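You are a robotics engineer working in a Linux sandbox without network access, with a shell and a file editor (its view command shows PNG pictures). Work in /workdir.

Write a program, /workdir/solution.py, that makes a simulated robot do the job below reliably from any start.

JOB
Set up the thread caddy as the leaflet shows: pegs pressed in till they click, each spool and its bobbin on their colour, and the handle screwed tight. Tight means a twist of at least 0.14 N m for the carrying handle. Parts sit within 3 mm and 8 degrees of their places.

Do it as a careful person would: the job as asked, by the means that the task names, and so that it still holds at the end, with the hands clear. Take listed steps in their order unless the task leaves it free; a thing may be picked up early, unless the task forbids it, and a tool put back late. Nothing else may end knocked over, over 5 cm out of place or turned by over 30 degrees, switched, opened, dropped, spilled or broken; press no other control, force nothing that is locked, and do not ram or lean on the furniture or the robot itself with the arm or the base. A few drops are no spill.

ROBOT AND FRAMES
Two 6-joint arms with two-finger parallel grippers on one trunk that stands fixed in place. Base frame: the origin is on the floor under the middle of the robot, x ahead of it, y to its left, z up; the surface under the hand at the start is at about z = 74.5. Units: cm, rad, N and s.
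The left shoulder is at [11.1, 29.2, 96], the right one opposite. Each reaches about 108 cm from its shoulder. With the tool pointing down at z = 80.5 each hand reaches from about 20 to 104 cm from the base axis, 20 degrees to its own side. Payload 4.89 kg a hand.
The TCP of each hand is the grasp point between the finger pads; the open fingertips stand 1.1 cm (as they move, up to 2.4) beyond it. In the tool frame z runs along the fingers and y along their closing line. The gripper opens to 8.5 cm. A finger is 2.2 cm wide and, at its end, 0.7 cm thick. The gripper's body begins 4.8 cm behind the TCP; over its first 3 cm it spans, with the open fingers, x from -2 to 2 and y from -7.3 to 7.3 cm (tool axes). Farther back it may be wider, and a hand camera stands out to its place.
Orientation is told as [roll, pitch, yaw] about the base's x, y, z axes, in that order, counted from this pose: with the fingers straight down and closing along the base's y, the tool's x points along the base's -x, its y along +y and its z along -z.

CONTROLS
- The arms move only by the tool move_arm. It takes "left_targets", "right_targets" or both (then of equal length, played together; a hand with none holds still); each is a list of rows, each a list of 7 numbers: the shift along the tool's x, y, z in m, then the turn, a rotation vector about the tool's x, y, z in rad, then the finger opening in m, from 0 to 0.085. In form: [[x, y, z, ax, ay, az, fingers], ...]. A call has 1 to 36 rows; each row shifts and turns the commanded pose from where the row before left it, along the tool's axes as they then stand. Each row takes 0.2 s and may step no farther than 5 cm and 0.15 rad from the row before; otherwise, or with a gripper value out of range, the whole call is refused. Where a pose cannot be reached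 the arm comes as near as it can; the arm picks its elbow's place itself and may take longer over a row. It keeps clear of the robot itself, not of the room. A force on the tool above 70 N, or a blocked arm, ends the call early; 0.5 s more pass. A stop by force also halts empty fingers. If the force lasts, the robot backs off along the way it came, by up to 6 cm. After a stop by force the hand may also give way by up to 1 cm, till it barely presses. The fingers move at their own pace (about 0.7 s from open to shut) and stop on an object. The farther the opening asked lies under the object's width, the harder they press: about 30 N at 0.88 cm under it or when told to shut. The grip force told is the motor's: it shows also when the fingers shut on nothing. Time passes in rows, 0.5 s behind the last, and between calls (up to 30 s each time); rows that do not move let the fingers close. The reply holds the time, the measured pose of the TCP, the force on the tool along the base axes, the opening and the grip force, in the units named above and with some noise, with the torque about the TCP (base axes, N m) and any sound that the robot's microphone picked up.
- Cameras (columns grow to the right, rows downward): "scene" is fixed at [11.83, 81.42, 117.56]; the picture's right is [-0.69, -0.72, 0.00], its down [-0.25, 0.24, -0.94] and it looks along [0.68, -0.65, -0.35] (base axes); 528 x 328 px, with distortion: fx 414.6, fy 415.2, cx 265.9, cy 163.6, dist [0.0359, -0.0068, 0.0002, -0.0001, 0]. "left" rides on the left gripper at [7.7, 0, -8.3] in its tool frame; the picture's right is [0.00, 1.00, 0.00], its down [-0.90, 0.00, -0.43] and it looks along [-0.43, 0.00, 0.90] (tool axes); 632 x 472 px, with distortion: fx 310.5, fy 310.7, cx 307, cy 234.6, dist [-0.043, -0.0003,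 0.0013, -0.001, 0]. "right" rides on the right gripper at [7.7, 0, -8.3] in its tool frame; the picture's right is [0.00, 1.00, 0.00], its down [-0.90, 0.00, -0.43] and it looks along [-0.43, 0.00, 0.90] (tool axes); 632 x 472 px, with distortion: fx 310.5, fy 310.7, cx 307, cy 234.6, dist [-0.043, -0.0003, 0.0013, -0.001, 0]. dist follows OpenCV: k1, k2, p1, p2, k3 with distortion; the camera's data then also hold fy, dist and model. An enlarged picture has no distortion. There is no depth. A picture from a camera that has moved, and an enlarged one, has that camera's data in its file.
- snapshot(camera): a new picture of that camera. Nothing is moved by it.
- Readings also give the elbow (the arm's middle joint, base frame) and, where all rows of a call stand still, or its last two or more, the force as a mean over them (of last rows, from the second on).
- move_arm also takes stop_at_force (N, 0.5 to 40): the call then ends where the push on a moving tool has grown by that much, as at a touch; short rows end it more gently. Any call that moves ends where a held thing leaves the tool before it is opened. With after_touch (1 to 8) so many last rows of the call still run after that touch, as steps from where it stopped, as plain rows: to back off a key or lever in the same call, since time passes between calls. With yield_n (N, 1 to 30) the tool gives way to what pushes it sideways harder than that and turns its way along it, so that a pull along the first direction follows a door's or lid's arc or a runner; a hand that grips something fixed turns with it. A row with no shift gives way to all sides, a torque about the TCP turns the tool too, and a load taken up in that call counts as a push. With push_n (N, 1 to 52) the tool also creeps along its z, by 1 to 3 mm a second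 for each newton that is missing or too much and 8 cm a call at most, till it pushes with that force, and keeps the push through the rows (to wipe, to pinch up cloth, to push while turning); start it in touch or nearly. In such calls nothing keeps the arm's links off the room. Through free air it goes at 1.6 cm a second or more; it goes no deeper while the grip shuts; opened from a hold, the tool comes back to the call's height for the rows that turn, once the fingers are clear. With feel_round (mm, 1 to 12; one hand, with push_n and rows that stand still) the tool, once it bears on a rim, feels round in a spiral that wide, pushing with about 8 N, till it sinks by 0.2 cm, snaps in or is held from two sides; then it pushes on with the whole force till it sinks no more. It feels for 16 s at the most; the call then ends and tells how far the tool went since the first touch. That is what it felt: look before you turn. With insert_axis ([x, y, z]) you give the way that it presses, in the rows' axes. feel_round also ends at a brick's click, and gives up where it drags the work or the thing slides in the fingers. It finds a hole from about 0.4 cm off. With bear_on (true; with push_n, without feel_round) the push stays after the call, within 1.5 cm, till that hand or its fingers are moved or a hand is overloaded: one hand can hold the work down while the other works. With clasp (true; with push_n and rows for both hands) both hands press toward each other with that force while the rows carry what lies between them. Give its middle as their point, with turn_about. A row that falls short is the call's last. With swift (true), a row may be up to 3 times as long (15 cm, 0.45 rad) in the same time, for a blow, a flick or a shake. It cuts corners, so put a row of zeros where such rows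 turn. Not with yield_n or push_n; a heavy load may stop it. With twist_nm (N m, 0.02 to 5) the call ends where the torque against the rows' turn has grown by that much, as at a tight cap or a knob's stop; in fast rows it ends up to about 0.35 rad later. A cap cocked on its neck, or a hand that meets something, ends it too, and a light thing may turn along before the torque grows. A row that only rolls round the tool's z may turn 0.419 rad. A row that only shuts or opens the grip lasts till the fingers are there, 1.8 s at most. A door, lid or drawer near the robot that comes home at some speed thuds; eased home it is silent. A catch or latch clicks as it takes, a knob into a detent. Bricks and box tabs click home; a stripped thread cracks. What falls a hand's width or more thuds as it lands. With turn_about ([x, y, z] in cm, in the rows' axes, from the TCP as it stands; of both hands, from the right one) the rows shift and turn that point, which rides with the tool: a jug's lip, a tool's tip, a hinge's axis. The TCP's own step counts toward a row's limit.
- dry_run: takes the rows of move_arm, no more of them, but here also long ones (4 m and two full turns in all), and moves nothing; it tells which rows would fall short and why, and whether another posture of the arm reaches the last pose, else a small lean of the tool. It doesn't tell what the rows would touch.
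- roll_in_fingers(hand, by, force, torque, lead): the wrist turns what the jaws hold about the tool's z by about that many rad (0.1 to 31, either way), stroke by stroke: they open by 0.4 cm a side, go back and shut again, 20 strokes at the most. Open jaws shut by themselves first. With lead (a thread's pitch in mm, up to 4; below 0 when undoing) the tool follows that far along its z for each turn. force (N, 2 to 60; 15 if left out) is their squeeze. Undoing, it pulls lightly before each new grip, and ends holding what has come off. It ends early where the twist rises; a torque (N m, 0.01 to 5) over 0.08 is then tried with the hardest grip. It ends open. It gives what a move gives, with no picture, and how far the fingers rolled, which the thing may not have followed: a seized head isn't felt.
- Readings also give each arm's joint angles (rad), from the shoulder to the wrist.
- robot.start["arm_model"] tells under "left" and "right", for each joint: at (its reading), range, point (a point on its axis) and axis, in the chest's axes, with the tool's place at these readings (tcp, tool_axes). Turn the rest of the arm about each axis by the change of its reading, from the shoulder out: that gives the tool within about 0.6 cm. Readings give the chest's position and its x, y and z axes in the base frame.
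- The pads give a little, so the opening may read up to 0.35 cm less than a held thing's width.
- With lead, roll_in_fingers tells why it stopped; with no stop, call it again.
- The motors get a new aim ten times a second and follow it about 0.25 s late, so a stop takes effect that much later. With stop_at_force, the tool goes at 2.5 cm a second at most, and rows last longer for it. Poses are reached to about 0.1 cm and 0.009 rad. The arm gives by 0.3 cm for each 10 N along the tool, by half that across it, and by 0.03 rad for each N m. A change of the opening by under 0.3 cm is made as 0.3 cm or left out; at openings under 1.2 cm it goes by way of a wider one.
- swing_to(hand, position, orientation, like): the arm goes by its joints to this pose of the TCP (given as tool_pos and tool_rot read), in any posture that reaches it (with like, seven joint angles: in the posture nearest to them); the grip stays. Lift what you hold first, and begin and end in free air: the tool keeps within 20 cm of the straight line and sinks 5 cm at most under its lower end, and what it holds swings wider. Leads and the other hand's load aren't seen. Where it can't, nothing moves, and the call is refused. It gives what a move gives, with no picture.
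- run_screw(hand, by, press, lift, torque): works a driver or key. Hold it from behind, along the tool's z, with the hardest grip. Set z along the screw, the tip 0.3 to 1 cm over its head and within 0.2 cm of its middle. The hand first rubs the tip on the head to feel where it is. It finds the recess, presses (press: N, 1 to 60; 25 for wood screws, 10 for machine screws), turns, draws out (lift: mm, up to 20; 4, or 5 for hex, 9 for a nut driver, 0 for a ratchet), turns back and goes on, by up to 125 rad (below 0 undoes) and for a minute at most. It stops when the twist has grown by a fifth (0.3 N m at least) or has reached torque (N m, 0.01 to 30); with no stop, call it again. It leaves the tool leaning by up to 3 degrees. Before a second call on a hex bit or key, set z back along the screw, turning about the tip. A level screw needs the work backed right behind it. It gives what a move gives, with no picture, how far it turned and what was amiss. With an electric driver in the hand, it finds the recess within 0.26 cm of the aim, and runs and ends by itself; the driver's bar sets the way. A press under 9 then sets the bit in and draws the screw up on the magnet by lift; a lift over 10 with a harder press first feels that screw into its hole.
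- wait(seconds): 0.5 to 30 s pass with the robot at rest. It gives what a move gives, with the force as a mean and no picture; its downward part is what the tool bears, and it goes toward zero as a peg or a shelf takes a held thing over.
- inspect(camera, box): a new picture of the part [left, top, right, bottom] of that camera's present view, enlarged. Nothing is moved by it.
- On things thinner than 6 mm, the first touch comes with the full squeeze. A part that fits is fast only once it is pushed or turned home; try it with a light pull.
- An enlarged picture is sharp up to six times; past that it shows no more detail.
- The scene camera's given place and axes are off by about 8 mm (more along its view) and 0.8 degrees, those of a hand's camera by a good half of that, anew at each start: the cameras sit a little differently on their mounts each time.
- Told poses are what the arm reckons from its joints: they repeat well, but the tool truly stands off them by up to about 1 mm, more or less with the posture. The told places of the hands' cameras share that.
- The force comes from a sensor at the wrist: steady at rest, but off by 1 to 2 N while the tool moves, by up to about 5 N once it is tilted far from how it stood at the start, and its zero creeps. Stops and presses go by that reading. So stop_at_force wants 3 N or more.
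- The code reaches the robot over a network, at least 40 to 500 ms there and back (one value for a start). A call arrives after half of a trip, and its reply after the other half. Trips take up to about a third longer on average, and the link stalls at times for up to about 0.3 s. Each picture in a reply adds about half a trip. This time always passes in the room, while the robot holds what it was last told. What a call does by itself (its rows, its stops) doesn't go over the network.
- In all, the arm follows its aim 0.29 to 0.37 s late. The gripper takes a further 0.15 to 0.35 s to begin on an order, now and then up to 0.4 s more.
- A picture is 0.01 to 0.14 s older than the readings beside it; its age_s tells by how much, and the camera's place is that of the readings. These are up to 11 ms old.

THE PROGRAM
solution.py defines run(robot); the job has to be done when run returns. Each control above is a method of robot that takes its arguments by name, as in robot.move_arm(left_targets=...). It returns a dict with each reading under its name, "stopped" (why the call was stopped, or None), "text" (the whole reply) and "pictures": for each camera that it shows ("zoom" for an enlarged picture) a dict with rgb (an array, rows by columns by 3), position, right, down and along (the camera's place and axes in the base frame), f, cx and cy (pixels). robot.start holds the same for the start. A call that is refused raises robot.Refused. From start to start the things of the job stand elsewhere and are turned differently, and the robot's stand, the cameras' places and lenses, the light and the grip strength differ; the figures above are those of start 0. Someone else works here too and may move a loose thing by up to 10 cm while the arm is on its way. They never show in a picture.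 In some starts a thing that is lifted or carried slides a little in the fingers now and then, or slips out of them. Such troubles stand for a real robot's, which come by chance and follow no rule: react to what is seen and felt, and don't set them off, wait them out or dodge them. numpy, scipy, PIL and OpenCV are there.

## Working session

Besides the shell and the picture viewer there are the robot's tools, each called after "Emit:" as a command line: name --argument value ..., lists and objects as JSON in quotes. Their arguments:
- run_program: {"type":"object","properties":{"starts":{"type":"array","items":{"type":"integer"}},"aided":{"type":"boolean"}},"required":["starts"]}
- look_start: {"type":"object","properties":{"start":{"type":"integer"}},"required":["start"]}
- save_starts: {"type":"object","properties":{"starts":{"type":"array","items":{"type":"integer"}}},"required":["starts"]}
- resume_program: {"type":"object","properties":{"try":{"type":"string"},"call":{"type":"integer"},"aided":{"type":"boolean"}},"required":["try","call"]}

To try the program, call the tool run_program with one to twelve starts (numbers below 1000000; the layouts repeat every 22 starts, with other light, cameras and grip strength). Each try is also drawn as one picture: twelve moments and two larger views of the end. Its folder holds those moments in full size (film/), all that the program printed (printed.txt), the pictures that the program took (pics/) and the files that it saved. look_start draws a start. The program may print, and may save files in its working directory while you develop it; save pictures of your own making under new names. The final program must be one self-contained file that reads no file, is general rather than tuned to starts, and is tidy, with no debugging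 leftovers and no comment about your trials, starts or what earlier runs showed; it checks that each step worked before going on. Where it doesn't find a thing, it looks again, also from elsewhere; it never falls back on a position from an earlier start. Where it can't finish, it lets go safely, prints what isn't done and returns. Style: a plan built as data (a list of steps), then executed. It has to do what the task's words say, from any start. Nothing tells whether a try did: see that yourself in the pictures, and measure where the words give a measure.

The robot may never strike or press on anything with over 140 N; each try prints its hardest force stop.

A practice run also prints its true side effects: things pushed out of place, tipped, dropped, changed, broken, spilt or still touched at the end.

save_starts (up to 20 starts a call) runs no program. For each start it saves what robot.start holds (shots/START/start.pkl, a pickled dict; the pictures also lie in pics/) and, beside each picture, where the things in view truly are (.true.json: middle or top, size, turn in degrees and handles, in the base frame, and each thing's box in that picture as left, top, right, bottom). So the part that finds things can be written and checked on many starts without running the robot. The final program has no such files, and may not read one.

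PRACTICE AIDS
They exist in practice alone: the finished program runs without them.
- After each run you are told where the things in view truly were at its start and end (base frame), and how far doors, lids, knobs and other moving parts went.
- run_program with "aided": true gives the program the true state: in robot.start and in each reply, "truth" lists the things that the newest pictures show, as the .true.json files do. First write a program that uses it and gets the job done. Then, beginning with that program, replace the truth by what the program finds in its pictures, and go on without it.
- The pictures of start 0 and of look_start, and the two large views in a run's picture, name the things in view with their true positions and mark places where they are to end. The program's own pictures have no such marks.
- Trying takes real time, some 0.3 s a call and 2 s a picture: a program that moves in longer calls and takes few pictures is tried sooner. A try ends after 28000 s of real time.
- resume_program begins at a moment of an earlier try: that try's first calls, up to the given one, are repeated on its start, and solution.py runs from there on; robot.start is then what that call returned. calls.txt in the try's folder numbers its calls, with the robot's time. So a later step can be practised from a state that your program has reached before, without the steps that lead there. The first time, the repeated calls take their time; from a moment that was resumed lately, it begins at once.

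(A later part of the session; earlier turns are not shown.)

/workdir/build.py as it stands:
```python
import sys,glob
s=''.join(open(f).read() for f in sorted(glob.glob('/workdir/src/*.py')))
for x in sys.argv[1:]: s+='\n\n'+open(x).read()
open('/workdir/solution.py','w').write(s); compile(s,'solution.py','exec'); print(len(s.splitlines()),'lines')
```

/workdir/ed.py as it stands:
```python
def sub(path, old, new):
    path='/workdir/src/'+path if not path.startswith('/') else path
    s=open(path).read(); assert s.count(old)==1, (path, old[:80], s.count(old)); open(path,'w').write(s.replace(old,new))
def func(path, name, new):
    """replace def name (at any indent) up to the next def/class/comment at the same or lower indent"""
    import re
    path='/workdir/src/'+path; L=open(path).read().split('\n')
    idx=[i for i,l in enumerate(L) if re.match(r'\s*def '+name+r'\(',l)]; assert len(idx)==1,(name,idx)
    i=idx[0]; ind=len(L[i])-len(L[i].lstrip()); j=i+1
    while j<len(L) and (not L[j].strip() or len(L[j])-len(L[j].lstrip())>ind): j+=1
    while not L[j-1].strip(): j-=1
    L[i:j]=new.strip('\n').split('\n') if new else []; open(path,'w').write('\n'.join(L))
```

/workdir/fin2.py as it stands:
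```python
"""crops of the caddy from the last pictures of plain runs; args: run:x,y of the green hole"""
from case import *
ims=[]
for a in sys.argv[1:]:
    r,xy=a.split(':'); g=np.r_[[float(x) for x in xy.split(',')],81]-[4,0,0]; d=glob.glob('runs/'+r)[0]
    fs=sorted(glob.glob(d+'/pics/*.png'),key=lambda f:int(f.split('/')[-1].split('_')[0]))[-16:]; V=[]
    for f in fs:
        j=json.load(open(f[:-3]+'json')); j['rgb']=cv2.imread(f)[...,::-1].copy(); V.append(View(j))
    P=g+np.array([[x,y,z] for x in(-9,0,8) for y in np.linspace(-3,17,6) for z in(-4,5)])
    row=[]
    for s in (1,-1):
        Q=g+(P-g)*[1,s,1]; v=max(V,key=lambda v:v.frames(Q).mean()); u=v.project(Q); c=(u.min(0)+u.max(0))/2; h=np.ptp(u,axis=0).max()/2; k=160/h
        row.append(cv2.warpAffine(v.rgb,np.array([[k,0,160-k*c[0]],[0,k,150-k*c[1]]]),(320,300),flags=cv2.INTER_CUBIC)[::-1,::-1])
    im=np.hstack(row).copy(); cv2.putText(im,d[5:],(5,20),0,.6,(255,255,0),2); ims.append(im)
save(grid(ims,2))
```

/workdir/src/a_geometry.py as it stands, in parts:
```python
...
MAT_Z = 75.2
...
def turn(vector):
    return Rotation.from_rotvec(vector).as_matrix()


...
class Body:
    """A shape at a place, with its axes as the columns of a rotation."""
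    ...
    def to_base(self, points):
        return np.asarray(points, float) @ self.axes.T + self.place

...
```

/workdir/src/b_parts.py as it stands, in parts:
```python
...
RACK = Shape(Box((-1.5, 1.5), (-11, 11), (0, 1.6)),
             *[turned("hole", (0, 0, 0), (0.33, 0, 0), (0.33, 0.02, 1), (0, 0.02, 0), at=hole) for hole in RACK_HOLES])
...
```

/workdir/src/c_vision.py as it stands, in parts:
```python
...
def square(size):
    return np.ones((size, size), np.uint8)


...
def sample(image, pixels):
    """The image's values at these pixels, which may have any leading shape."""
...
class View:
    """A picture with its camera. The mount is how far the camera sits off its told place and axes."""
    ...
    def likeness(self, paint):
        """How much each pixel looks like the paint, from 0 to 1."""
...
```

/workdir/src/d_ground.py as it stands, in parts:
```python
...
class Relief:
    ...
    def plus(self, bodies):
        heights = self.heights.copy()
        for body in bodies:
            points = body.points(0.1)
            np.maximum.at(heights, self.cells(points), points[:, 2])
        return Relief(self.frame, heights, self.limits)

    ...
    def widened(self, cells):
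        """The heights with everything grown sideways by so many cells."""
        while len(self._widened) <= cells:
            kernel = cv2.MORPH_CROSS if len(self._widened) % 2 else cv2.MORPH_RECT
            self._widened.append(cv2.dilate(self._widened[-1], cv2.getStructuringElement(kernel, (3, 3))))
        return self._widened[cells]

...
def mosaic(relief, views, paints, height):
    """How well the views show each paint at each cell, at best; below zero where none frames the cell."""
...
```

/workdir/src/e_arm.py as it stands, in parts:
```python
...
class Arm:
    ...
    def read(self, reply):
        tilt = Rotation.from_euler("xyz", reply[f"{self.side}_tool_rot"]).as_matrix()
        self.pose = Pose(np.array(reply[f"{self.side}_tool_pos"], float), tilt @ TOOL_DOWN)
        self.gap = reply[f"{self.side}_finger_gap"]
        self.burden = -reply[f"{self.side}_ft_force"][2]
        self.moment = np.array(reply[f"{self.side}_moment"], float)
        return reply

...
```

```bash
cd /workdir && sed -n 60,292p src/c_vision.py; grep -n "def mosaic" -A28 src/*.py; grep -n "def find_rack" -A32 src/*.py
```

```text
        self.eye = self.told_eye + self.told_axes @ mount[:3]
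        self.axes = self.told_axes @ turn(mount[3:])

    def project(self, points):
        q = (points - self.eye) @ self.axes
        u, v = np.moveaxis(np.clip(q[..., :2] / np.maximum(q[..., 2:], 1e-3), -1.8, 1.8), -1, 0)
        k1, k2, p1, p2, k3 = self.dist
        r2 = u * u + v * v
        radial = 1 + r2 * (k1 + r2 * (k2 + r2 * k3))
        return self.centre + self.focal * np.stack([u * radial + 2 * p1 * u * v + p2 * (r2 + 2 * u * u),
                                                    v * radial + 2 * p2 * u * v + p1 * (r2 + 2 * v * v)], -1)

    def rays(self, pixels):
        flat = (np.reshape(pixels, (-1, 1, 2)) - self.centre) / self.focal
        ideal = cv2.undistortPoints(flat, np.eye(3), self.dist).reshape(-1, 2)
        return unit(np.c_[ideal, np.ones(len(ideal))] @ self.axes.T)

    def on_level(self, pixels, height):
        rays = self.rays(pixels)
        return self.eye + rays * ((height - self.eye[2]) / np.minimum(rays[:, 2], -0.05))[:, None]

    def frames(self, points, margin=3):
        return within(self.project(points), margin, self.size - 1 - margin)

    def shows(self, points, bodies=()):
        seen = self.frames(points)
        seen[seen] = ~hidden(points[seen], self.eye, list(bodies) + self.blockers)
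        return seen

    def pixel_size(self, point):
        return float((point - self.eye) @ self.axes[:, 2] / self.focal[0])

    def smoothed(self, sigma):
        """The picture, white balanced and blurred by about so many pixels."""
        return self._smoothed(2 ** (round(2 * np.log2(max(sigma, 0.5))) / 2))

    @functools.lru_cache(maxsize=10)
    def _smoothed(self, sigma):
        return cv2.GaussianBlur(self.rgb * (1 / self.white).astype(np.float32), (0, 0), sigma)

    def tints(self):
        """Each pixel's hue, saturation and value. What is burnt out is restored as for white, pale wood or pink."""
        channels = cv2.split(self.smoothed(1))
        burnt = [channel > 248 / gain for channel, gain in zip(channels, self.white)]
        top = functools.reduce(np.maximum, channels)
        red, green, blue = (np.where(mask, top, channel) for mask, channel in zip(burnt, channels))
        pale = burnt[0] & (blue > green / 2)
        red = np.maximum(red, pale * np.maximum(1.5 * green - 0.5 * blue, 2.5 * blue - 1.5 * green))
        return cv2.split(cv2.cvtColor(cv2.merge([red, green, blue]), cv2.COLOR_RGB2HSV))

    def likeness(self, paint):
        """How much each pixel looks like the paint, from 0 to 1."""
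        hue, saturation, value = self.tints()
        hues, saturations, values = PAINTS[paint]
        hue[hue > sum(hues) / 2 + 180] -= 360
        shares = [ramp(channel, low - soft, low) * ramp(channel, high + soft, high) for channel, (low, high), soft
                  in ((hue, hues, 6), (saturation, saturations, 0.12), (value, values, 20))]
        return shares[0] * shares[1] * shares[2]

    def could_be(self, paint):
        """As the likeness, but what is burnt to white passes for any pale paint."""
        if paint not in ("wood", "pink"):
            return self.likeness(paint)
        return np.maximum(self.likeness(paint), np.float32(0.8) * (self.rgb >= (248, 235, 200)).all(2))

    def grain(self, sigma):
        """At each pixel, the doubled direction across any edge, as a vector that is long where the edge is clear."""
        return self._grain(max(1, round(sigma)))

    @functools.lru_cache(maxsize=8)
    def _grain(self, sigma):
        dx, dy = (cv2.Sobel(self.smoothed(sigma), -1, *order, scale=sigma / 8) for order in ((1, 0), (0, 1)))
        xx, yy, xy = ((a * b) @ np.ones(3, np.float32) for a, b in ((dx, dx), (dy, dy), (dx, dy)))
        return cv2.GaussianBlur(np.dstack([xx - yy, 2 * xy]) / (xx + yy + 7.0 ** 2)[..., None], (0, 0), sigma)

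    def compare(self, earlier_views):
        """Narrows the interest to where this picture differs from the earlier one that was taken from the same place."""
        corners = self.size * np.array([[0.2, 0.2], [0.8, 0.2], [0.8, 0.8], [0.2, 0.8]])
        marks = self.on_level(corners, MAT_Z + 1)
        for earlier in earlier_views:
            if np.linalg.norm(earlier.eye - self.eye) < 1 and np.abs(earlier.project(marks) - corners).max() < 40:
                warp = cv2.getPerspectiveTransform(earlier.project(marks).astype(np.float32), corners.astype(np.float32))
                old = cv2.warpPerspective(earlier.smoothed(1), warp, self.size.tolist(), self.smoothed(1).copy(),
                                          borderMode=cv2.BORDER_TRANSPARENT)
                old, new = np.log(old + 20), np.log(self.smoothed(1) + 20)
                old += np.median((new - old)[::4, ::4], (0, 1))
                changed = np.maximum(new - cv2.dilate(old, square(3)), cv2.erode(old, square(3)) - new).max(2) > 0.2
                self.of_interest = cv2.dilate(cv2.erode(changed.astype(np.uint8), square(3)), square(13)) > 0

    def focus(self, point, radius):
        """Narrows the interest to what shows within a radius of a point."""
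        centre = np.rint(self.project(point)).astype(int).tolist()
        blank = np.zeros(self.rgb.shape[:2], np.uint8)
        self.of_interest = cv2.circle(blank, centre, int(radius / self.pixel_size(point)), 1, -1) > 0


@dataclass
class Edges:
    """Model edge points, the directions across them, and how far off the picture's edges lie."""

    points: np.ndarray
    across: np.ndarray
    offsets: np.ndarray
    weights: np.ndarray


def match_edges(view, points, directions, reach):
    """Looks across each model edge point, up to the reach, for the likeliest edge in the picture."""
    across = unit(np.cross(directions, points - view.eye))
    pixel = view.pixel_size(points.mean(0))
    reach = max(reach, 2.5 * pixel)
    step = max(0.7 * pixel, reach / 12)
    offsets = step * np.arange(-int(reach / step) - 2, int(reach / step) + 3)
    image = view.smoothed(max(0.8, 0.7 * step / pixel))
    line = points[:, None] + offsets[:, None] * across[:, None]
    profile = sum(sample(image, view.project(line + k * step * directions[:, None])) for k in (-1.5, 0, 1.5)) / 3
    slope = np.linalg.norm(profile[:, 2:] - profile[:, :-2], axis=2)
    before, here, after = slope[:, :-2], slope[:, 1:-1], slope[:, 2:]
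    strength = here ** 2 / (here ** 2 + 8.0 ** 2) * ((here >= before) & (here > after))
    best = (strength * here ** 0.25 * np.exp(-(offsets[2:-2] / reach) ** 2)).argmax(1)
    at = np.arange(len(points)), best
    fine = 0.5 * (before - after)[at] / np.minimum((before - 2 * here + after)[at], -1e-6)
    return Edges(points, across, offsets[2:-2][best] + step * np.clip(fine, -1, 1), strength[at])


def seen_edges(body, view, others, step):
    points, directions = body.edges(view.eye, step)
    seen = view.shows(points, [body] + list(others))
    seen &= np.linalg.norm(np.cross(directions, unit(points - view.eye)), axis=1) > 0.2
    return points[seen], directions[seen]


def robust_solve(rows, offsets, weights, scale, so_far, spreads):
    """The small change that best explains the offsets, with the total change held near zero by its spreads."""
    change = np.zeros(rows.shape[1])
    weights = weights * min(1.0, 40 / max(weights.sum(), 1e-6)) / max(0.015, scale / 2) ** 2
    for width in (3 * scale, 2 * scale, scale, scale):
        w = weights / (1 + ((offsets - rows @ change) / width) ** 2) ** 2
        change = np.linalg.solve(rows.T @ (rows * w[:, None]) + np.diag(spreads ** -2.0),
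                                 rows.T @ (w * offsets) - so_far / spreads ** 2)
    return change


def fit(body, views, others, spreads, reaches=(0.25, 0.15, 0.08, 0.05, 0.04), frame=np.eye(3), step=0.2, pivot=None):
    """Moves a body until its edges lie on those of the pictures.

    The spreads say how far it may shift along and turn about the frame's axes; it turns about the pivot, a
    point of its own. Gives the body and the share of its visible edges that the pictures bear out.
    """
    spreads, so_far, support = np.array(spreads, float), np.zeros(6), 0.0
    for reach in reaches:
        outlines = [(view, *seen_edges(body, view, others, step)) for view in views]
        found = [match_edges(*outline, reach) for outline in outlines if len(outline[1]) >= 8]
        if not found:
            return body, 0.0
        about = body.middle if pivot is None else body.to_base(pivot)
        rows = np.concatenate([np.c_[e.across @ frame, np.cross(e.points - about, e.across) @ frame] for e in found])
        offsets, weights = np.concatenate([e.offsets for e in found]), np.concatenate([e.weights for e in found])
        scale = max(reach / 2, 0.6 * min(view.pixel_size(body.middle) for view in views))
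        change = robust_solve(rows, offsets, weights, scale, so_far, spreads)
        so_far += change
        body = body.moved(frame @ change[:3], turn(frame @ change[3:]), about)
        support = float(np.mean(weights * (np.abs(offsets - rows @ change) < 1.5 * scale)))
    return body, support


def seen_paints(body, view, others, step):
    """For each of the body's paints: points spread evenly over what shows of it, and how much that is.

    Metal has a colour of its own only where it mirrors the ceiling.
    """
    points, paints, normals = body.shape.surface(step)
    points, normals = body.to_base(points), normals @ body.axes.T
    rays = unit(view.eye - points)
    facing = (rays * normals).sum(1)
    mirrors_up = 2 * facing * normals[:, 2] - rays[:, 2] > 0.2
    seen = (facing > 0.1) & (paints != "hole") & ((paints != "metal") | mirrors_up)
    seen[seen] = view.shows(points[seen], [body] + list(others))
    for paint in sorted(set(paints[seen])):
        mine = seen & (paints == paint)
        area = np.cumsum(facing[mine])
        chosen = np.searchsorted(area, area[-1] * spread(min(len(area), 50), 1))
        yield body.colour if paint == "thread" else paint, points[mine][chosen], area[-1]


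def thinned(points, most):
    return points[np.linspace(0, len(points) - 1, min(most, len(points))).astype(int)]


def paint_match(body, views, others, shifts=np.zeros((1, 3))):
    """For each of the body's paints and each shift, how well the pictures agree.

    A thread has to show; of the other paints, a mere sliver doesn't count.
    """
    shares = {body.colour: [(np.full(len(shifts), 0.08), 0.5)]} if body.colour else {}
    for view in views:
        for paint, points, area in seen_paints(body, view, others, 0.25 if body.shape.size < 9 else 0.4):
            found = sample(view.could_be(paint), view.project(points + shifts[:, None])).mean(1)
            shares.setdefault(paint, []).append((found, area))
    areas = {paint: sum(area for _, area in seen) for paint, seen in shares.items()}
    means = [sum(found * area for found, area in seen) / areas[paint] for paint, seen in shares.items()
             if paint == body.colour or areas[paint] > 0.04 * sum(areas.values())]
    return np.array(means or [np.zeros(len(shifts))])


def edge_match(view, points, directions, shifts, blur):
    """For each shift and model edge point, how well an edge of the picture runs along it there."""
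    u, v = unit(view.project(points + 0.01 * directions) - view.project(points)).T
    grain = sample(view.grain(blur / view.pixel_size(points.mean(0))), view.project(points + shifts[:, None]))
    return grain[..., 0] * (v * v - u * u) - grain[..., 1] * 2 * u * v


def slide(body, views, others, shifts, blur=0.1):
    """Tries the body at each shift. Gives it where its edges and paints agree best with the pictures, and how well."""
    agreement = []
    for view in views:
        points, directions = (thinned(a, 110) for a in seen_edges(body, view, others, 0.25))
        if len(points) >= 8:
            agreement.append(edge_match(view, points, directions, shifts, blur))
    if not agreement:
        return body, 0.0
    scores = 0.6 * np.concatenate(agreement, 1).mean(1) + 0.4 * paint_match(body, views, others, shifts).mean(0)
    return body.moved(shifts[scores.argmax()]), float(scores.max())


def disc(radius, step, first=X, second=Y):
    """Shifts that fill a disc."""
    line = step * np.arange(-int(radius / step), int(radius / step) + 1)
    a, b = (grid.ravel() for grid in np.meshgrid(line, line))
    inside = np.hypot(a, b) <= radius
    return np.outer(a[inside], first) + np.outer(b[inside], second)
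src/d_ground.py:76:def mosaic(relief, views, paints, height):
src/d_ground.py-77-    """How well the views show each paint at each cell, at best; below zero where none frames the cell."""
src/d_ground.py-78-    points = relief.grid(height)
src/d_ground.py-79-    best = np.full((len(paints),) + points.shape[:2], -1.0)
src/d_ground.py-80-    for view in views:
src/d_ground.py-81-        pixels = view.project(points)
src/d_ground.py-82-        framed = ((pixels > 2) & (pixels < view.size - 3)).all(-1)
src/d_ground.py-83-        for layer, paint in zip(best, paints):
src/d_ground.py-84-            layer[framed] = np.maximum(layer[framed], sample(view.likeness(paint), pixels[framed]))
src/d_ground.py-85-    return best
src/d_ground.py-86-
src/d_ground.py-87-
src/d_ground.py-88-def map_ground(caddy, views):
src/d_ground.py-89-    """The table with its mat and with the clutter round it, taken to rise from its edges like a heap of cloth.
src/d_ground.py-90-
src/d_ground.py-91-    What begins right behind the mat is the leaflet, which slopes up on its stand.
src/d_ground.py-92-    """
src/d_ground.py-93-    relief = Relief(caddy)
src/d_ground.py-94-    xs, ys = np.meshgrid(relief.xs, relief.ys, indexing="ij")
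src/d_ground.py-95-    wood, grey = mosaic(relief, views, ("wood", "grey"), MAT_Z)
src/d_ground.py-96-    seen, grey = wood >= 0, grey > 0.5
src/d_ground.py-97-    bare = (wood > 0.3) & ~grey
src/d_ground.py-98-    limits = []
src/d_ground.py-99-    for axis, line in enumerate((relief.xs, relief.ys)):
src/d_ground.py-100-        for side, end in ((-1, CADDY.low[axis]), (1, CADDY.high[axis])):
src/d_ground.py-101-            border = sum(np.roll(grey, side * k, axis) & np.roll(bare, -side * 2 * k, axis) & ~grey for k in (1, 3))
src/d_ground.py-102-            limits.append(line[np.argmax(border.sum(1 - axis) * (side * (line - end) > 1))])
src/d_ground.py-103-    front, back, right, left = limits
src/d_ground.py-104-    mat = (xs > front) & (xs < back) & (ys > right) & (ys < left)
src/d_parts.py:250:def find_rack(caddy, views, ground, last_seen=None):
src/d_parts.py-251-    """The pegs' rack: a bar of wood on the mat beside the caddy. If none shows, it is where it was last seen."""
src/d_parts.py-252-    wood = mosaic(ground, views, ("wood",), MAT_Z + RACK.high[2] - 0.3)[0] > 0.5
src/d_parts.py-253-    open_mat = cv2.erode((np.abs(ground.plus([caddy]).widened(1) - MAT_Z) < 0.1).astype(np.uint8), square(19))
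src/d_parts.py-254-    mask = cv2.morphologyEx(cv2.morphologyEx(open_mat * wood, cv2.MORPH_CLOSE, square(5)), cv2.MORPH_OPEN, square(9))
src/d_parts.py-255-    guesses = [last_seen] if last_seen else []
src/d_parts.py-256-    for outline in cv2.findContours(mask, cv2.RETR_EXTERNAL, cv2.CHAIN_APPROX_NONE)[0]:
src/d_parts.py-257-        centre, sides, degrees = cv2.minAreaRect(outline)
src/d_parts.py-258-        if max(sides) * ground.CELL > 15:
src/d_parts.py-259-            place = ground.frame.to_base(np.r_[ground.LOW + ground.CELL * np.array(centre[::-1]), 0])
src/d_parts.py-260-            yaw = ground.frame.yaw - np.radians(degrees) + (np.pi / 2 if sides[0] < sides[1] else 0)
src/d_parts.py-261-            guesses += [Body(RACK, place, turn((yaw + off) * Z)) for off in np.arange(-0.15, 0.16, 0.03)]
src/d_parts.py-262-    best = None, 0.3
src/d_parts.py-263-    for guess in guesses:
src/d_parts.py-264-        seeing = [view for view in views if view.frames(guess.points(0.5)).mean() > 0.3]
src/d_parts.py-265-        best = max(best, slide(guess, seeing, [], disc(5, 0.25), 0.15), key=lambda found: found[1])
src/d_parts.py-266-    return fit(best[0], views, [], (0.3, 0.3, 0.01, 1e-4, 1e-4, 0.03), step=0.3)[0] if best[0] else last_seen
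```

```bash
cd /workdir && python fin2.py '040*110':82.5,13.2 '040*112':69.5,3.8 '040*114':70.6,19.8 '040*115':69,-10.9 '040*127':84.8,10.1 '040*130':74.4,6.7 '040*131':68.8,19.9; ls -la v/s.png; df -h /workdir | tail -1
```

```text
-rw-r--r-- 1 agent agent 1574711 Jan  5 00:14 v/s.png
/dev/vda        252G   12G   70G  14% /
```

View /workdir/v/s.png

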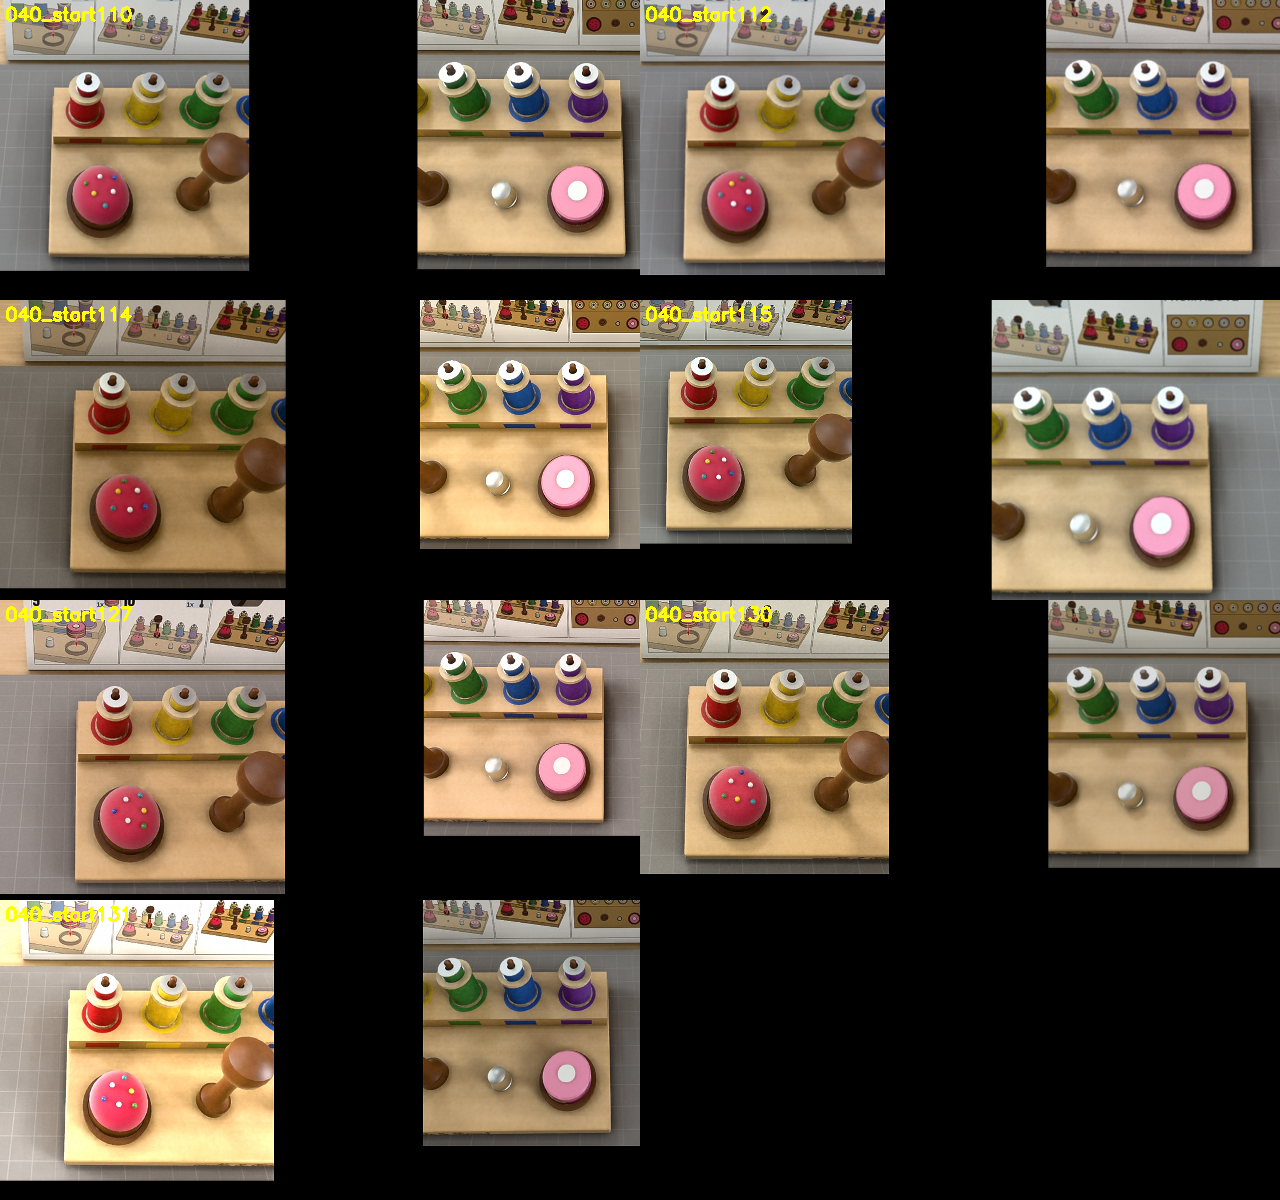

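```bash
cd /workdir && cat ts.py && cat > e20.py <<'EOF'
from ed import sub
sub('d_ground.py', 'def mosaic(relief, views, paints, height):', 'def mosaic(relief, views, paints, height, measure=View.likeness):')
sub('d_ground.py', 'sample(view.likeness(paint), pixels[framed])', 'sample(measure(view, paint), pixels[framed])')
s = open('src/d_parts.py').read()
i = s.index('def find_rack(')
j = s.index('    best = None, 0.3\n', i)
new = '''def rack_guesses(caddy, views, ground, measure):
    """Racks laid along each long patch on the mat that passes for wood by this measure."""
    wood = mosaic(ground, views, ("wood",), MAT_Z + RACK.high[2] - 0.3, measure)[0] > 0.5
    open_mat = cv2.erode((np.abs(ground.plus([caddy]).widened(1) - MAT_Z) < 0.1).astype(np.uint8), square(19))
    mask = cv2.morphologyEx(cv2.morphologyEx(open_mat * wood, cv2.MORPH_CLOSE, square(5)), cv2.MORPH_OPEN, square(9))
    guesses = []
    for outline in cv2.findContours(mask, cv2.RETR_EXTERNAL, cv2.CHAIN_APPROX_NONE)[0]:
        centre, sides, degrees = cv2.minAreaRect(outline)
        if max(sides) * ground.CELL > 15:
            place = ground.frame.to_base(np.r_[ground.LOW + ground.CELL * np.array(centre[::-1]), 0])
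            yaw = ground.frame.yaw - np.radians(degrees) + (np.pi / 2 if sides[0] < sides[1] else 0)
            guesses += [Body(RACK, place, turn((yaw + off) * Z)) for off in np.arange(-0.15, 0.16, 0.03)]
    return guesses


def find_rack(caddy, views, ground, last_seen=None):
    """The pegs' rack: a bar of wood on the mat beside the caddy. If none shows, it is where it was last seen."""
    guesses = [last_seen] if last_seen else []
    guesses += rack_guesses(caddy, views, ground, View.likeness) or rack_guesses(caddy, views, ground, View.could_be)
'''
open('src/d_parts.py', 'w').write(s[:i] + new + s[j:])
EOF
python e20.py && python build.py && export OMP_NUM_THREADS=1 OPENBLAS_NUM_THREADS=1 && (timeout 500 python ts.py b155 > o1.txt 2>&1 & timeout 500 python ts.py same > o2.txt 2>&1; wait); tail -30 o1.txt o2.txt 2>/dev/null || (tail -n 30 o1.txt; tail -n 30 o2.txt)
```

```text
"""camera stress on saved runs"""
from case import *
import multiprocessing as mp, time
ST=dict(same=(1.0,1.04,.95,0),b155=(1.55,1.04,.95,0),b13=(1.3,1.04,.95,0),bright=(1.40,1.04,.95,0),dark=(.74,1.04,.95,0),warm=(1.12,1.15,.86,0),cool=(1.12,.92,1.07,0),blur=(1.0,1.04,.95,.9))
def one(a):
    r,name=a; g,rg,bg,bl=ST[name]; want=np.array([rg,1,bg]); want*=g/want.mean(); F=picfiles(r); rng=np.random.default_rng(0)
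    def tr(im,old):
        im=im.astype(np.float32)*(want/old).astype(np.float32)
        if bl: im=cv2.GaussianBlur(im,(0,0),bl)+rng.normal(0,4.5,im.shape)
        return np.clip(im+.5,0,255).astype(np.uint8)
    new={}; out=[]
    for rr,side,ns in pickle.load(open('data/cals.pkl','rb')):
        if rr==r:
            arm=Worker(FakeRobot,PLAN).arms[side]; V=[pic(r,n,arm,8.5) for n in ns]; old=np.median([guess_white(v.rgb) for v in V],0)
            for v in V: v.rgb=tr(v.rgb,old)
            w=np.median([guess_white(v.rgb) for v in V],0); new[side]=(old,w)
            for v in V: v.white=w
            S=[(v,s) for v,s in zip(V,map(spot_caddy,V)) if s]
            if len(S)<4 or solve_mount(S)[2]>.04: out.append(f'!cal {len(S)}')
    def get(f):
        D=case(f)
        for v in D['views']:
            old,w=min(new.values(),key=lambda x:np.abs(x[0]-v.white).sum()); v.rgb=tr(v.rgb,old); v.white=w
        return D
    sv=sorted(glob.glob(f'runs/{r}/*_survey.pkl')); D=get(sv[0]); ref=restore(D['state']).scene; V=D['views']
    sc=Scene(PLAN,ref.caddy); sc.ground=map_ground(sc.caddy,V); sc.rack=find_rack(sc.caddy,V,sc.ground)
    if np.abs(sc.ground.limits-ref.ground.limits).max()>.7: out.append(f'!limits {sc.ground.limits.ravel()}')
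    if not sc.rack or np.linalg.norm(sc.rack.place-ref.rack.place)>.3: out.append('!rack')
    for st,e in sc.read(V).items():
        d=np.linalg.norm(sc.loose[st].middle-ref.loose[st].middle) if e and st in ref.loose else 99
        if d>.8: out.append(f'{st.name} d{d:.1f} e{e:.2f}')
    es=[]
    for f in sorted(glob.glob(f'runs/{r}/*_look.pkl')):
        D=get(f); k=PLAN[D['step']]; s=restore(D['state']).scene; b,e=find_near(k.kind,lookalikes(k.kind,D['body']),D['views'],D['others'],s.footing()); es.append(e)
        if e<.56 or np.linalg.norm(b.middle-D['body'].middle)>.5 or (not k.kind.reversible and b.axis@D['body'].axis<0): out.append(f'LOOK {k.name} e{e:.2f}')
    D=get(sv[-1]); s=restore(D['state']).scene; n=list(s.done); s.reopen(D['views'])
    out+=[f'REOPEN {k.name}' for k in n if k not in s.done]
    return f"{r} {name} look{np.median(es):.2f}/{min(es):.2f} "+' | '.join(out)
if __name__=='__main__':
    cv2.setNumThreads(1)
    with mp.Pool(2) as p:
        for x in p.imap(one,[(f'027_start{s}',n) for n in (sys.argv[1:] or ST) for s in (80,81,83,85,92)]): print(x,flush=True)
2225 lines
027_start80 b155 look0.87/0.68 
027_start81 b155 look0.86/0.72 
027_start83 b155 look0.86/0.69 
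027_start85 b155 look0.87/0.72 !cal 3
027_start92 b155 look0.84/0.66 
027_start80 same look0.89/0.71 
027_start81 same look0.85/0.73 
027_start83 same look0.89/0.74 
027_start85 same look0.89/0.71 
027_start92 same look0.89/0.72 
```

```bash
cd /workdir && rm -rf src_bak7 && cp -r src src_bak7 && python build.py x_log.py && python -c "import ast;ast.parse(open('solution.py').read())"
```

```text
2339 lines
```

Emit:
run_program --starts '[131,105]' --aided true

```text
start 131: the program ran to its end; ended at 1400 s after 571 calls; force stops 0; side effects: none; picture: runs/042_start131/film.png
truly, at the start (base frame, cm): red spool middle [42.4, 58.5, 77.4], turned 38.0 degrees; red bobbin middle [48.5, -4.7, 75.8], turned -145.0 degrees; yellow spool middle [42.3, 49.5, 77.4], turned -46.0 degrees; yellow bobbin middle [45.3, 7.6, 75.5], turned -87.0 degrees; green spool middle [52.9, 49.3, 77.4], turned 154.0 degrees; green bobbin middle [72.1, -16.4, 75.8], turned -31.0 degrees; blue spool middle [51.8, 59.6, 77.4], turned 45.0 degrees; blue bobbin middle [51.7, -18.9, 75.8], turned 112.0 degrees; purple spool middle [56.0, 55.0, 77.4], turned 9.0 degrees; purple bobbin middle [63.0, 0.5, 75.8], turned -53.0 degrees; pincushion middle [68.1, 55.7, 77.2], turned -56.0 degrees; thimble middle [73.5, -1.8, 76.4], turned -68.0 degrees; tape measure middle [74.3, -7.4, 76.3], turned -121.0 degrees; spool peg middle [48.3, 25.3, 79.4], turned -80.0 degrees; spool peg middle [49.1, 20.8, 79.4], turned -80.0 degrees; spool peg middle [49.8, 16.4, 79.4], turned -80.0 degrees
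truly, at the end (base frame, cm): red spool middle [66.9, 31.2, 81.2], turned -13.0 degrees; red bobbin middle [66.9, 31.2, 84.0], turned -72.0 degrees; yellow spool middle [67.9, 25.4, 81.2], turned -107.0 degrees; yellow bobbin middle [67.8, 25.5, 84.0], turned -88.0 degrees; green spool middle [68.9, 19.8, 81.2], turned 109.0 degrees; green bobbin middle [68.8, 19.7, 84.0], turned -45.0 degrees; blue spool middle [69.9, 14.0, 81.2], turned -91.0 degrees; blue bobbin middle [69.8, 14.1, 84.0], turned 174.0 degrees; purple spool middle [70.9, 8.3, 81.2], turned -36.0 degrees; purple bobbin middle [70.8, 8.3, 84.0], turned 2.0 degrees; pincushion middle [58.9, 28.6, 79.2], turned -70.0 degrees; thimble middle [61.4, 13.8, 78.4], turned 23.0 degrees; tape measure middle [62.5, 7.4, 78.3], turned -151.0 degrees; spool peg middle [66.9, 31.2, 81.5], turned 8.0 degrees; spool peg middle [67.9, 25.5, 81.6], turned -36.0 degrees; spool peg middle [68.9, 19.8, 81.6], turned -35.0 degrees
The handle is tight: it bore 0.23 N m.
The caddy is set up.
done 19 real 3831 cpu 90

start 105: the program ran to its end; ended at 1168 s after 546 calls; force stops 0; side effects: none; picture: runs/042_start105/film.png
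truly, at the start (base frame, cm): red spool middle [61.2, 29.0, 77.4], turned 39.0 degrees; red bobbin middle [63.9, -1.7, 75.8], turned 8.0 degrees; yellow spool middle [54.7, 37.7, 77.4], turned 111.0 degrees; yellow bobbin middle [85.7, -31.5, 75.8], turned -65.0 degrees; green spool middle [58.8, 21.9, 77.4], turned -157.0 degrees; green bobbin middle [64.4, -14.8, 75.1], turned -89.0 degrees; blue spool middle [70.9, 29.8, 77.4], turned 162.0 degrees; blue bobbin middle [71.2, -0.5, 75.8], turned -138.0 degrees; purple spool middle [70.2, 49.4, 77.4], turned 11.0 degrees; purple bobbin middle [90.7, -13.9, 75.8], turned -134.0 degrees; pincushion middle [80.7, 30.0, 77.2], turned -156.0 degrees; thimble middle [94.9, -4.7, 76.4], turned -76.0 degrees; tape measure middle [98.5, -19.3, 76.3], turned 50.0 degrees; spool peg middle [64.0, 14.5, 79.4], turned -77.0 degrees; spool peg middle [65.1, 10.1, 79.4], turned -77.0 degrees; spool peg middle [66.1, 5.7, 79.4], turned -77.0 degrees
truly, at the end (base frame, cm): red spool middle [82.1, 21.5, 81.2], turned -9.0 degrees; red bobbin middle [82.2, 21.5, 84.0], turned -8.0 degrees; yellow spool middle [83.5, 15.9, 81.2], turned 82.0 degrees; yellow bobbin middle [83.4, 15.8, 84.0], turned -69.0 degrees; green spool middle [84.8, 10.2, 81.2], turned 158.0 degrees; green bobbin middle [84.8, 10.1, 84.0], turned -120.0 degrees; blue spool middle [86.2, 4.5, 81.2], turned 118.0 degrees; blue bobbin middle [86.1, 4.5, 84.0], turned -176.0 degrees; purple spool middle [87.4, -1.0, 81.2], turned -34.0 degrees; purple bobbin middle [87.4, -1.1, 84.0], turned -120.0 degrees; pincushion middle [74.3, 18.5, 79.2], turned -81.0 degrees; thimble middle [77.7, 3.7, 78.4], turned -47.0 degrees; tape measure middle [79.2, -2.5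, 78.3], turned 50.0 degrees; spool peg middle [82.2, 21.5, 81.5], turned -2.0 degrees; spool peg middle [83.5, 15.8, 81.5], turned -31.0 degrees; spool peg middle [84.8, 10.2, 81.5], turned -31.0 degrees
The handle is tight: it bore 0.23 N m.
The caddy is set up.
done 19 real 3121 cpu 76
```

```bash
cd /workdir && ls runs | tail -8 && grep -c . runs/042_start131/log.txt && grep -E "TROUBLE|read " runs/042_start131/log.txt runs/042_start105/log.txt; grep -E "==|seated" runs/042_start131/log.txt | head -14; tail -n1 runs/042_start131/log.txt runs/042_start105/log.txt; ps aux --sort=-%cpu | head -5
```

```text
040_start112
040_start114
040_start115
040_start127
040_start130
040_start131
042_start105
042_start131
277
runs/042_start131/log.txt:87s read 16 pics 21s  
runs/042_start131/log.txt:1371s read 16 pics 1s  
runs/042_start105/log.txt:69s read 16 pics 21s  
runs/042_start105/log.txt:1160s read 16 pics 1s  
87s == peg of the red hole call 46 real 166
171s  seated, off [-0.11 -0.12  0.61]
187s == peg of the yellow hole call 82 real 426
256s  seated, off [-0.08 -0.1   0.54]
274s == peg of the green hole call 127 real 721
314s  seated, off [-0.07 -0.08  0.61]
332s == peg of the blue hole call 154 real 904
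368s  seated, off [ 0.03 -0.02  0.63]
384s == peg of the purple hole call 179 real 1046
443s  seated, off [-0.1   0.04  0.6 ]
462s == red spool call 217 real 1269
513s  seated, off [ 0.07 -0.03 -0.  ]
517s == yellow spool call 238 real 1394
568s  seated, off [ 0.06 -0.1   0.01]
==> runs/042_start131/log.txt <==
1400s {'move': 2866, 'snap': 13, 'insp': 250, 'roll': 616} rss 458

==> runs/042_start105/log.txt <==
1168s {'move': 2248, 'snap': 7, 'insp': 126, 'roll': 667} rss 435
USER       PID %CPU %MEM    VSZ   RSS TTY      STAT START   TIME COMMAND
root        51  0.8  0.0      0     0 ?        S    Jan03  13:55 [kswapd0]
root         1  0.3  0.3  66604 13920 ?        S<Ll Jan03   6:28 /process_api --firecracker-init --addr 0.0.0.0:2024 --max-ws-buffer-size 32768 --block-local-connections --log-vsock-port 5002 --control-vsock-port 5001 --listen-vsock-port 2024 --tcp-readiness-only --auth-required
root     26198  0.2  0.0      0     0 ?        I    00:00   0:16 [kdamond.0]
```

```bash
cd /workdir && python build.py && awk 'length>125' solution.py | wc -l && python -c "import solution; print(len(solution.PLAN))" && diff -r src src_bak7 && grep -nE "open\(|pickle|truth|imwrite|print\(" solution.py; python -m pyflakes solution.py 2>&1 | head
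```

```text
2225 lines
0
19
1362:    def reopen(self, views):
1399:        self.reopen(views)
2099:                print(f"The {step.name} is tight: it bore {twist:.2f} N m.")
2182:                print(f"The {step.name}: {trouble}.")
2219:        print(f"Stopping: {trouble}.")
2223:        print(f"The hand could not be parked: {trouble}.")
2225:    print(f"Not done: {', '.join(undone)}." if undone else "The caddy is set up.")
python3.13: No module named pyflakes
```

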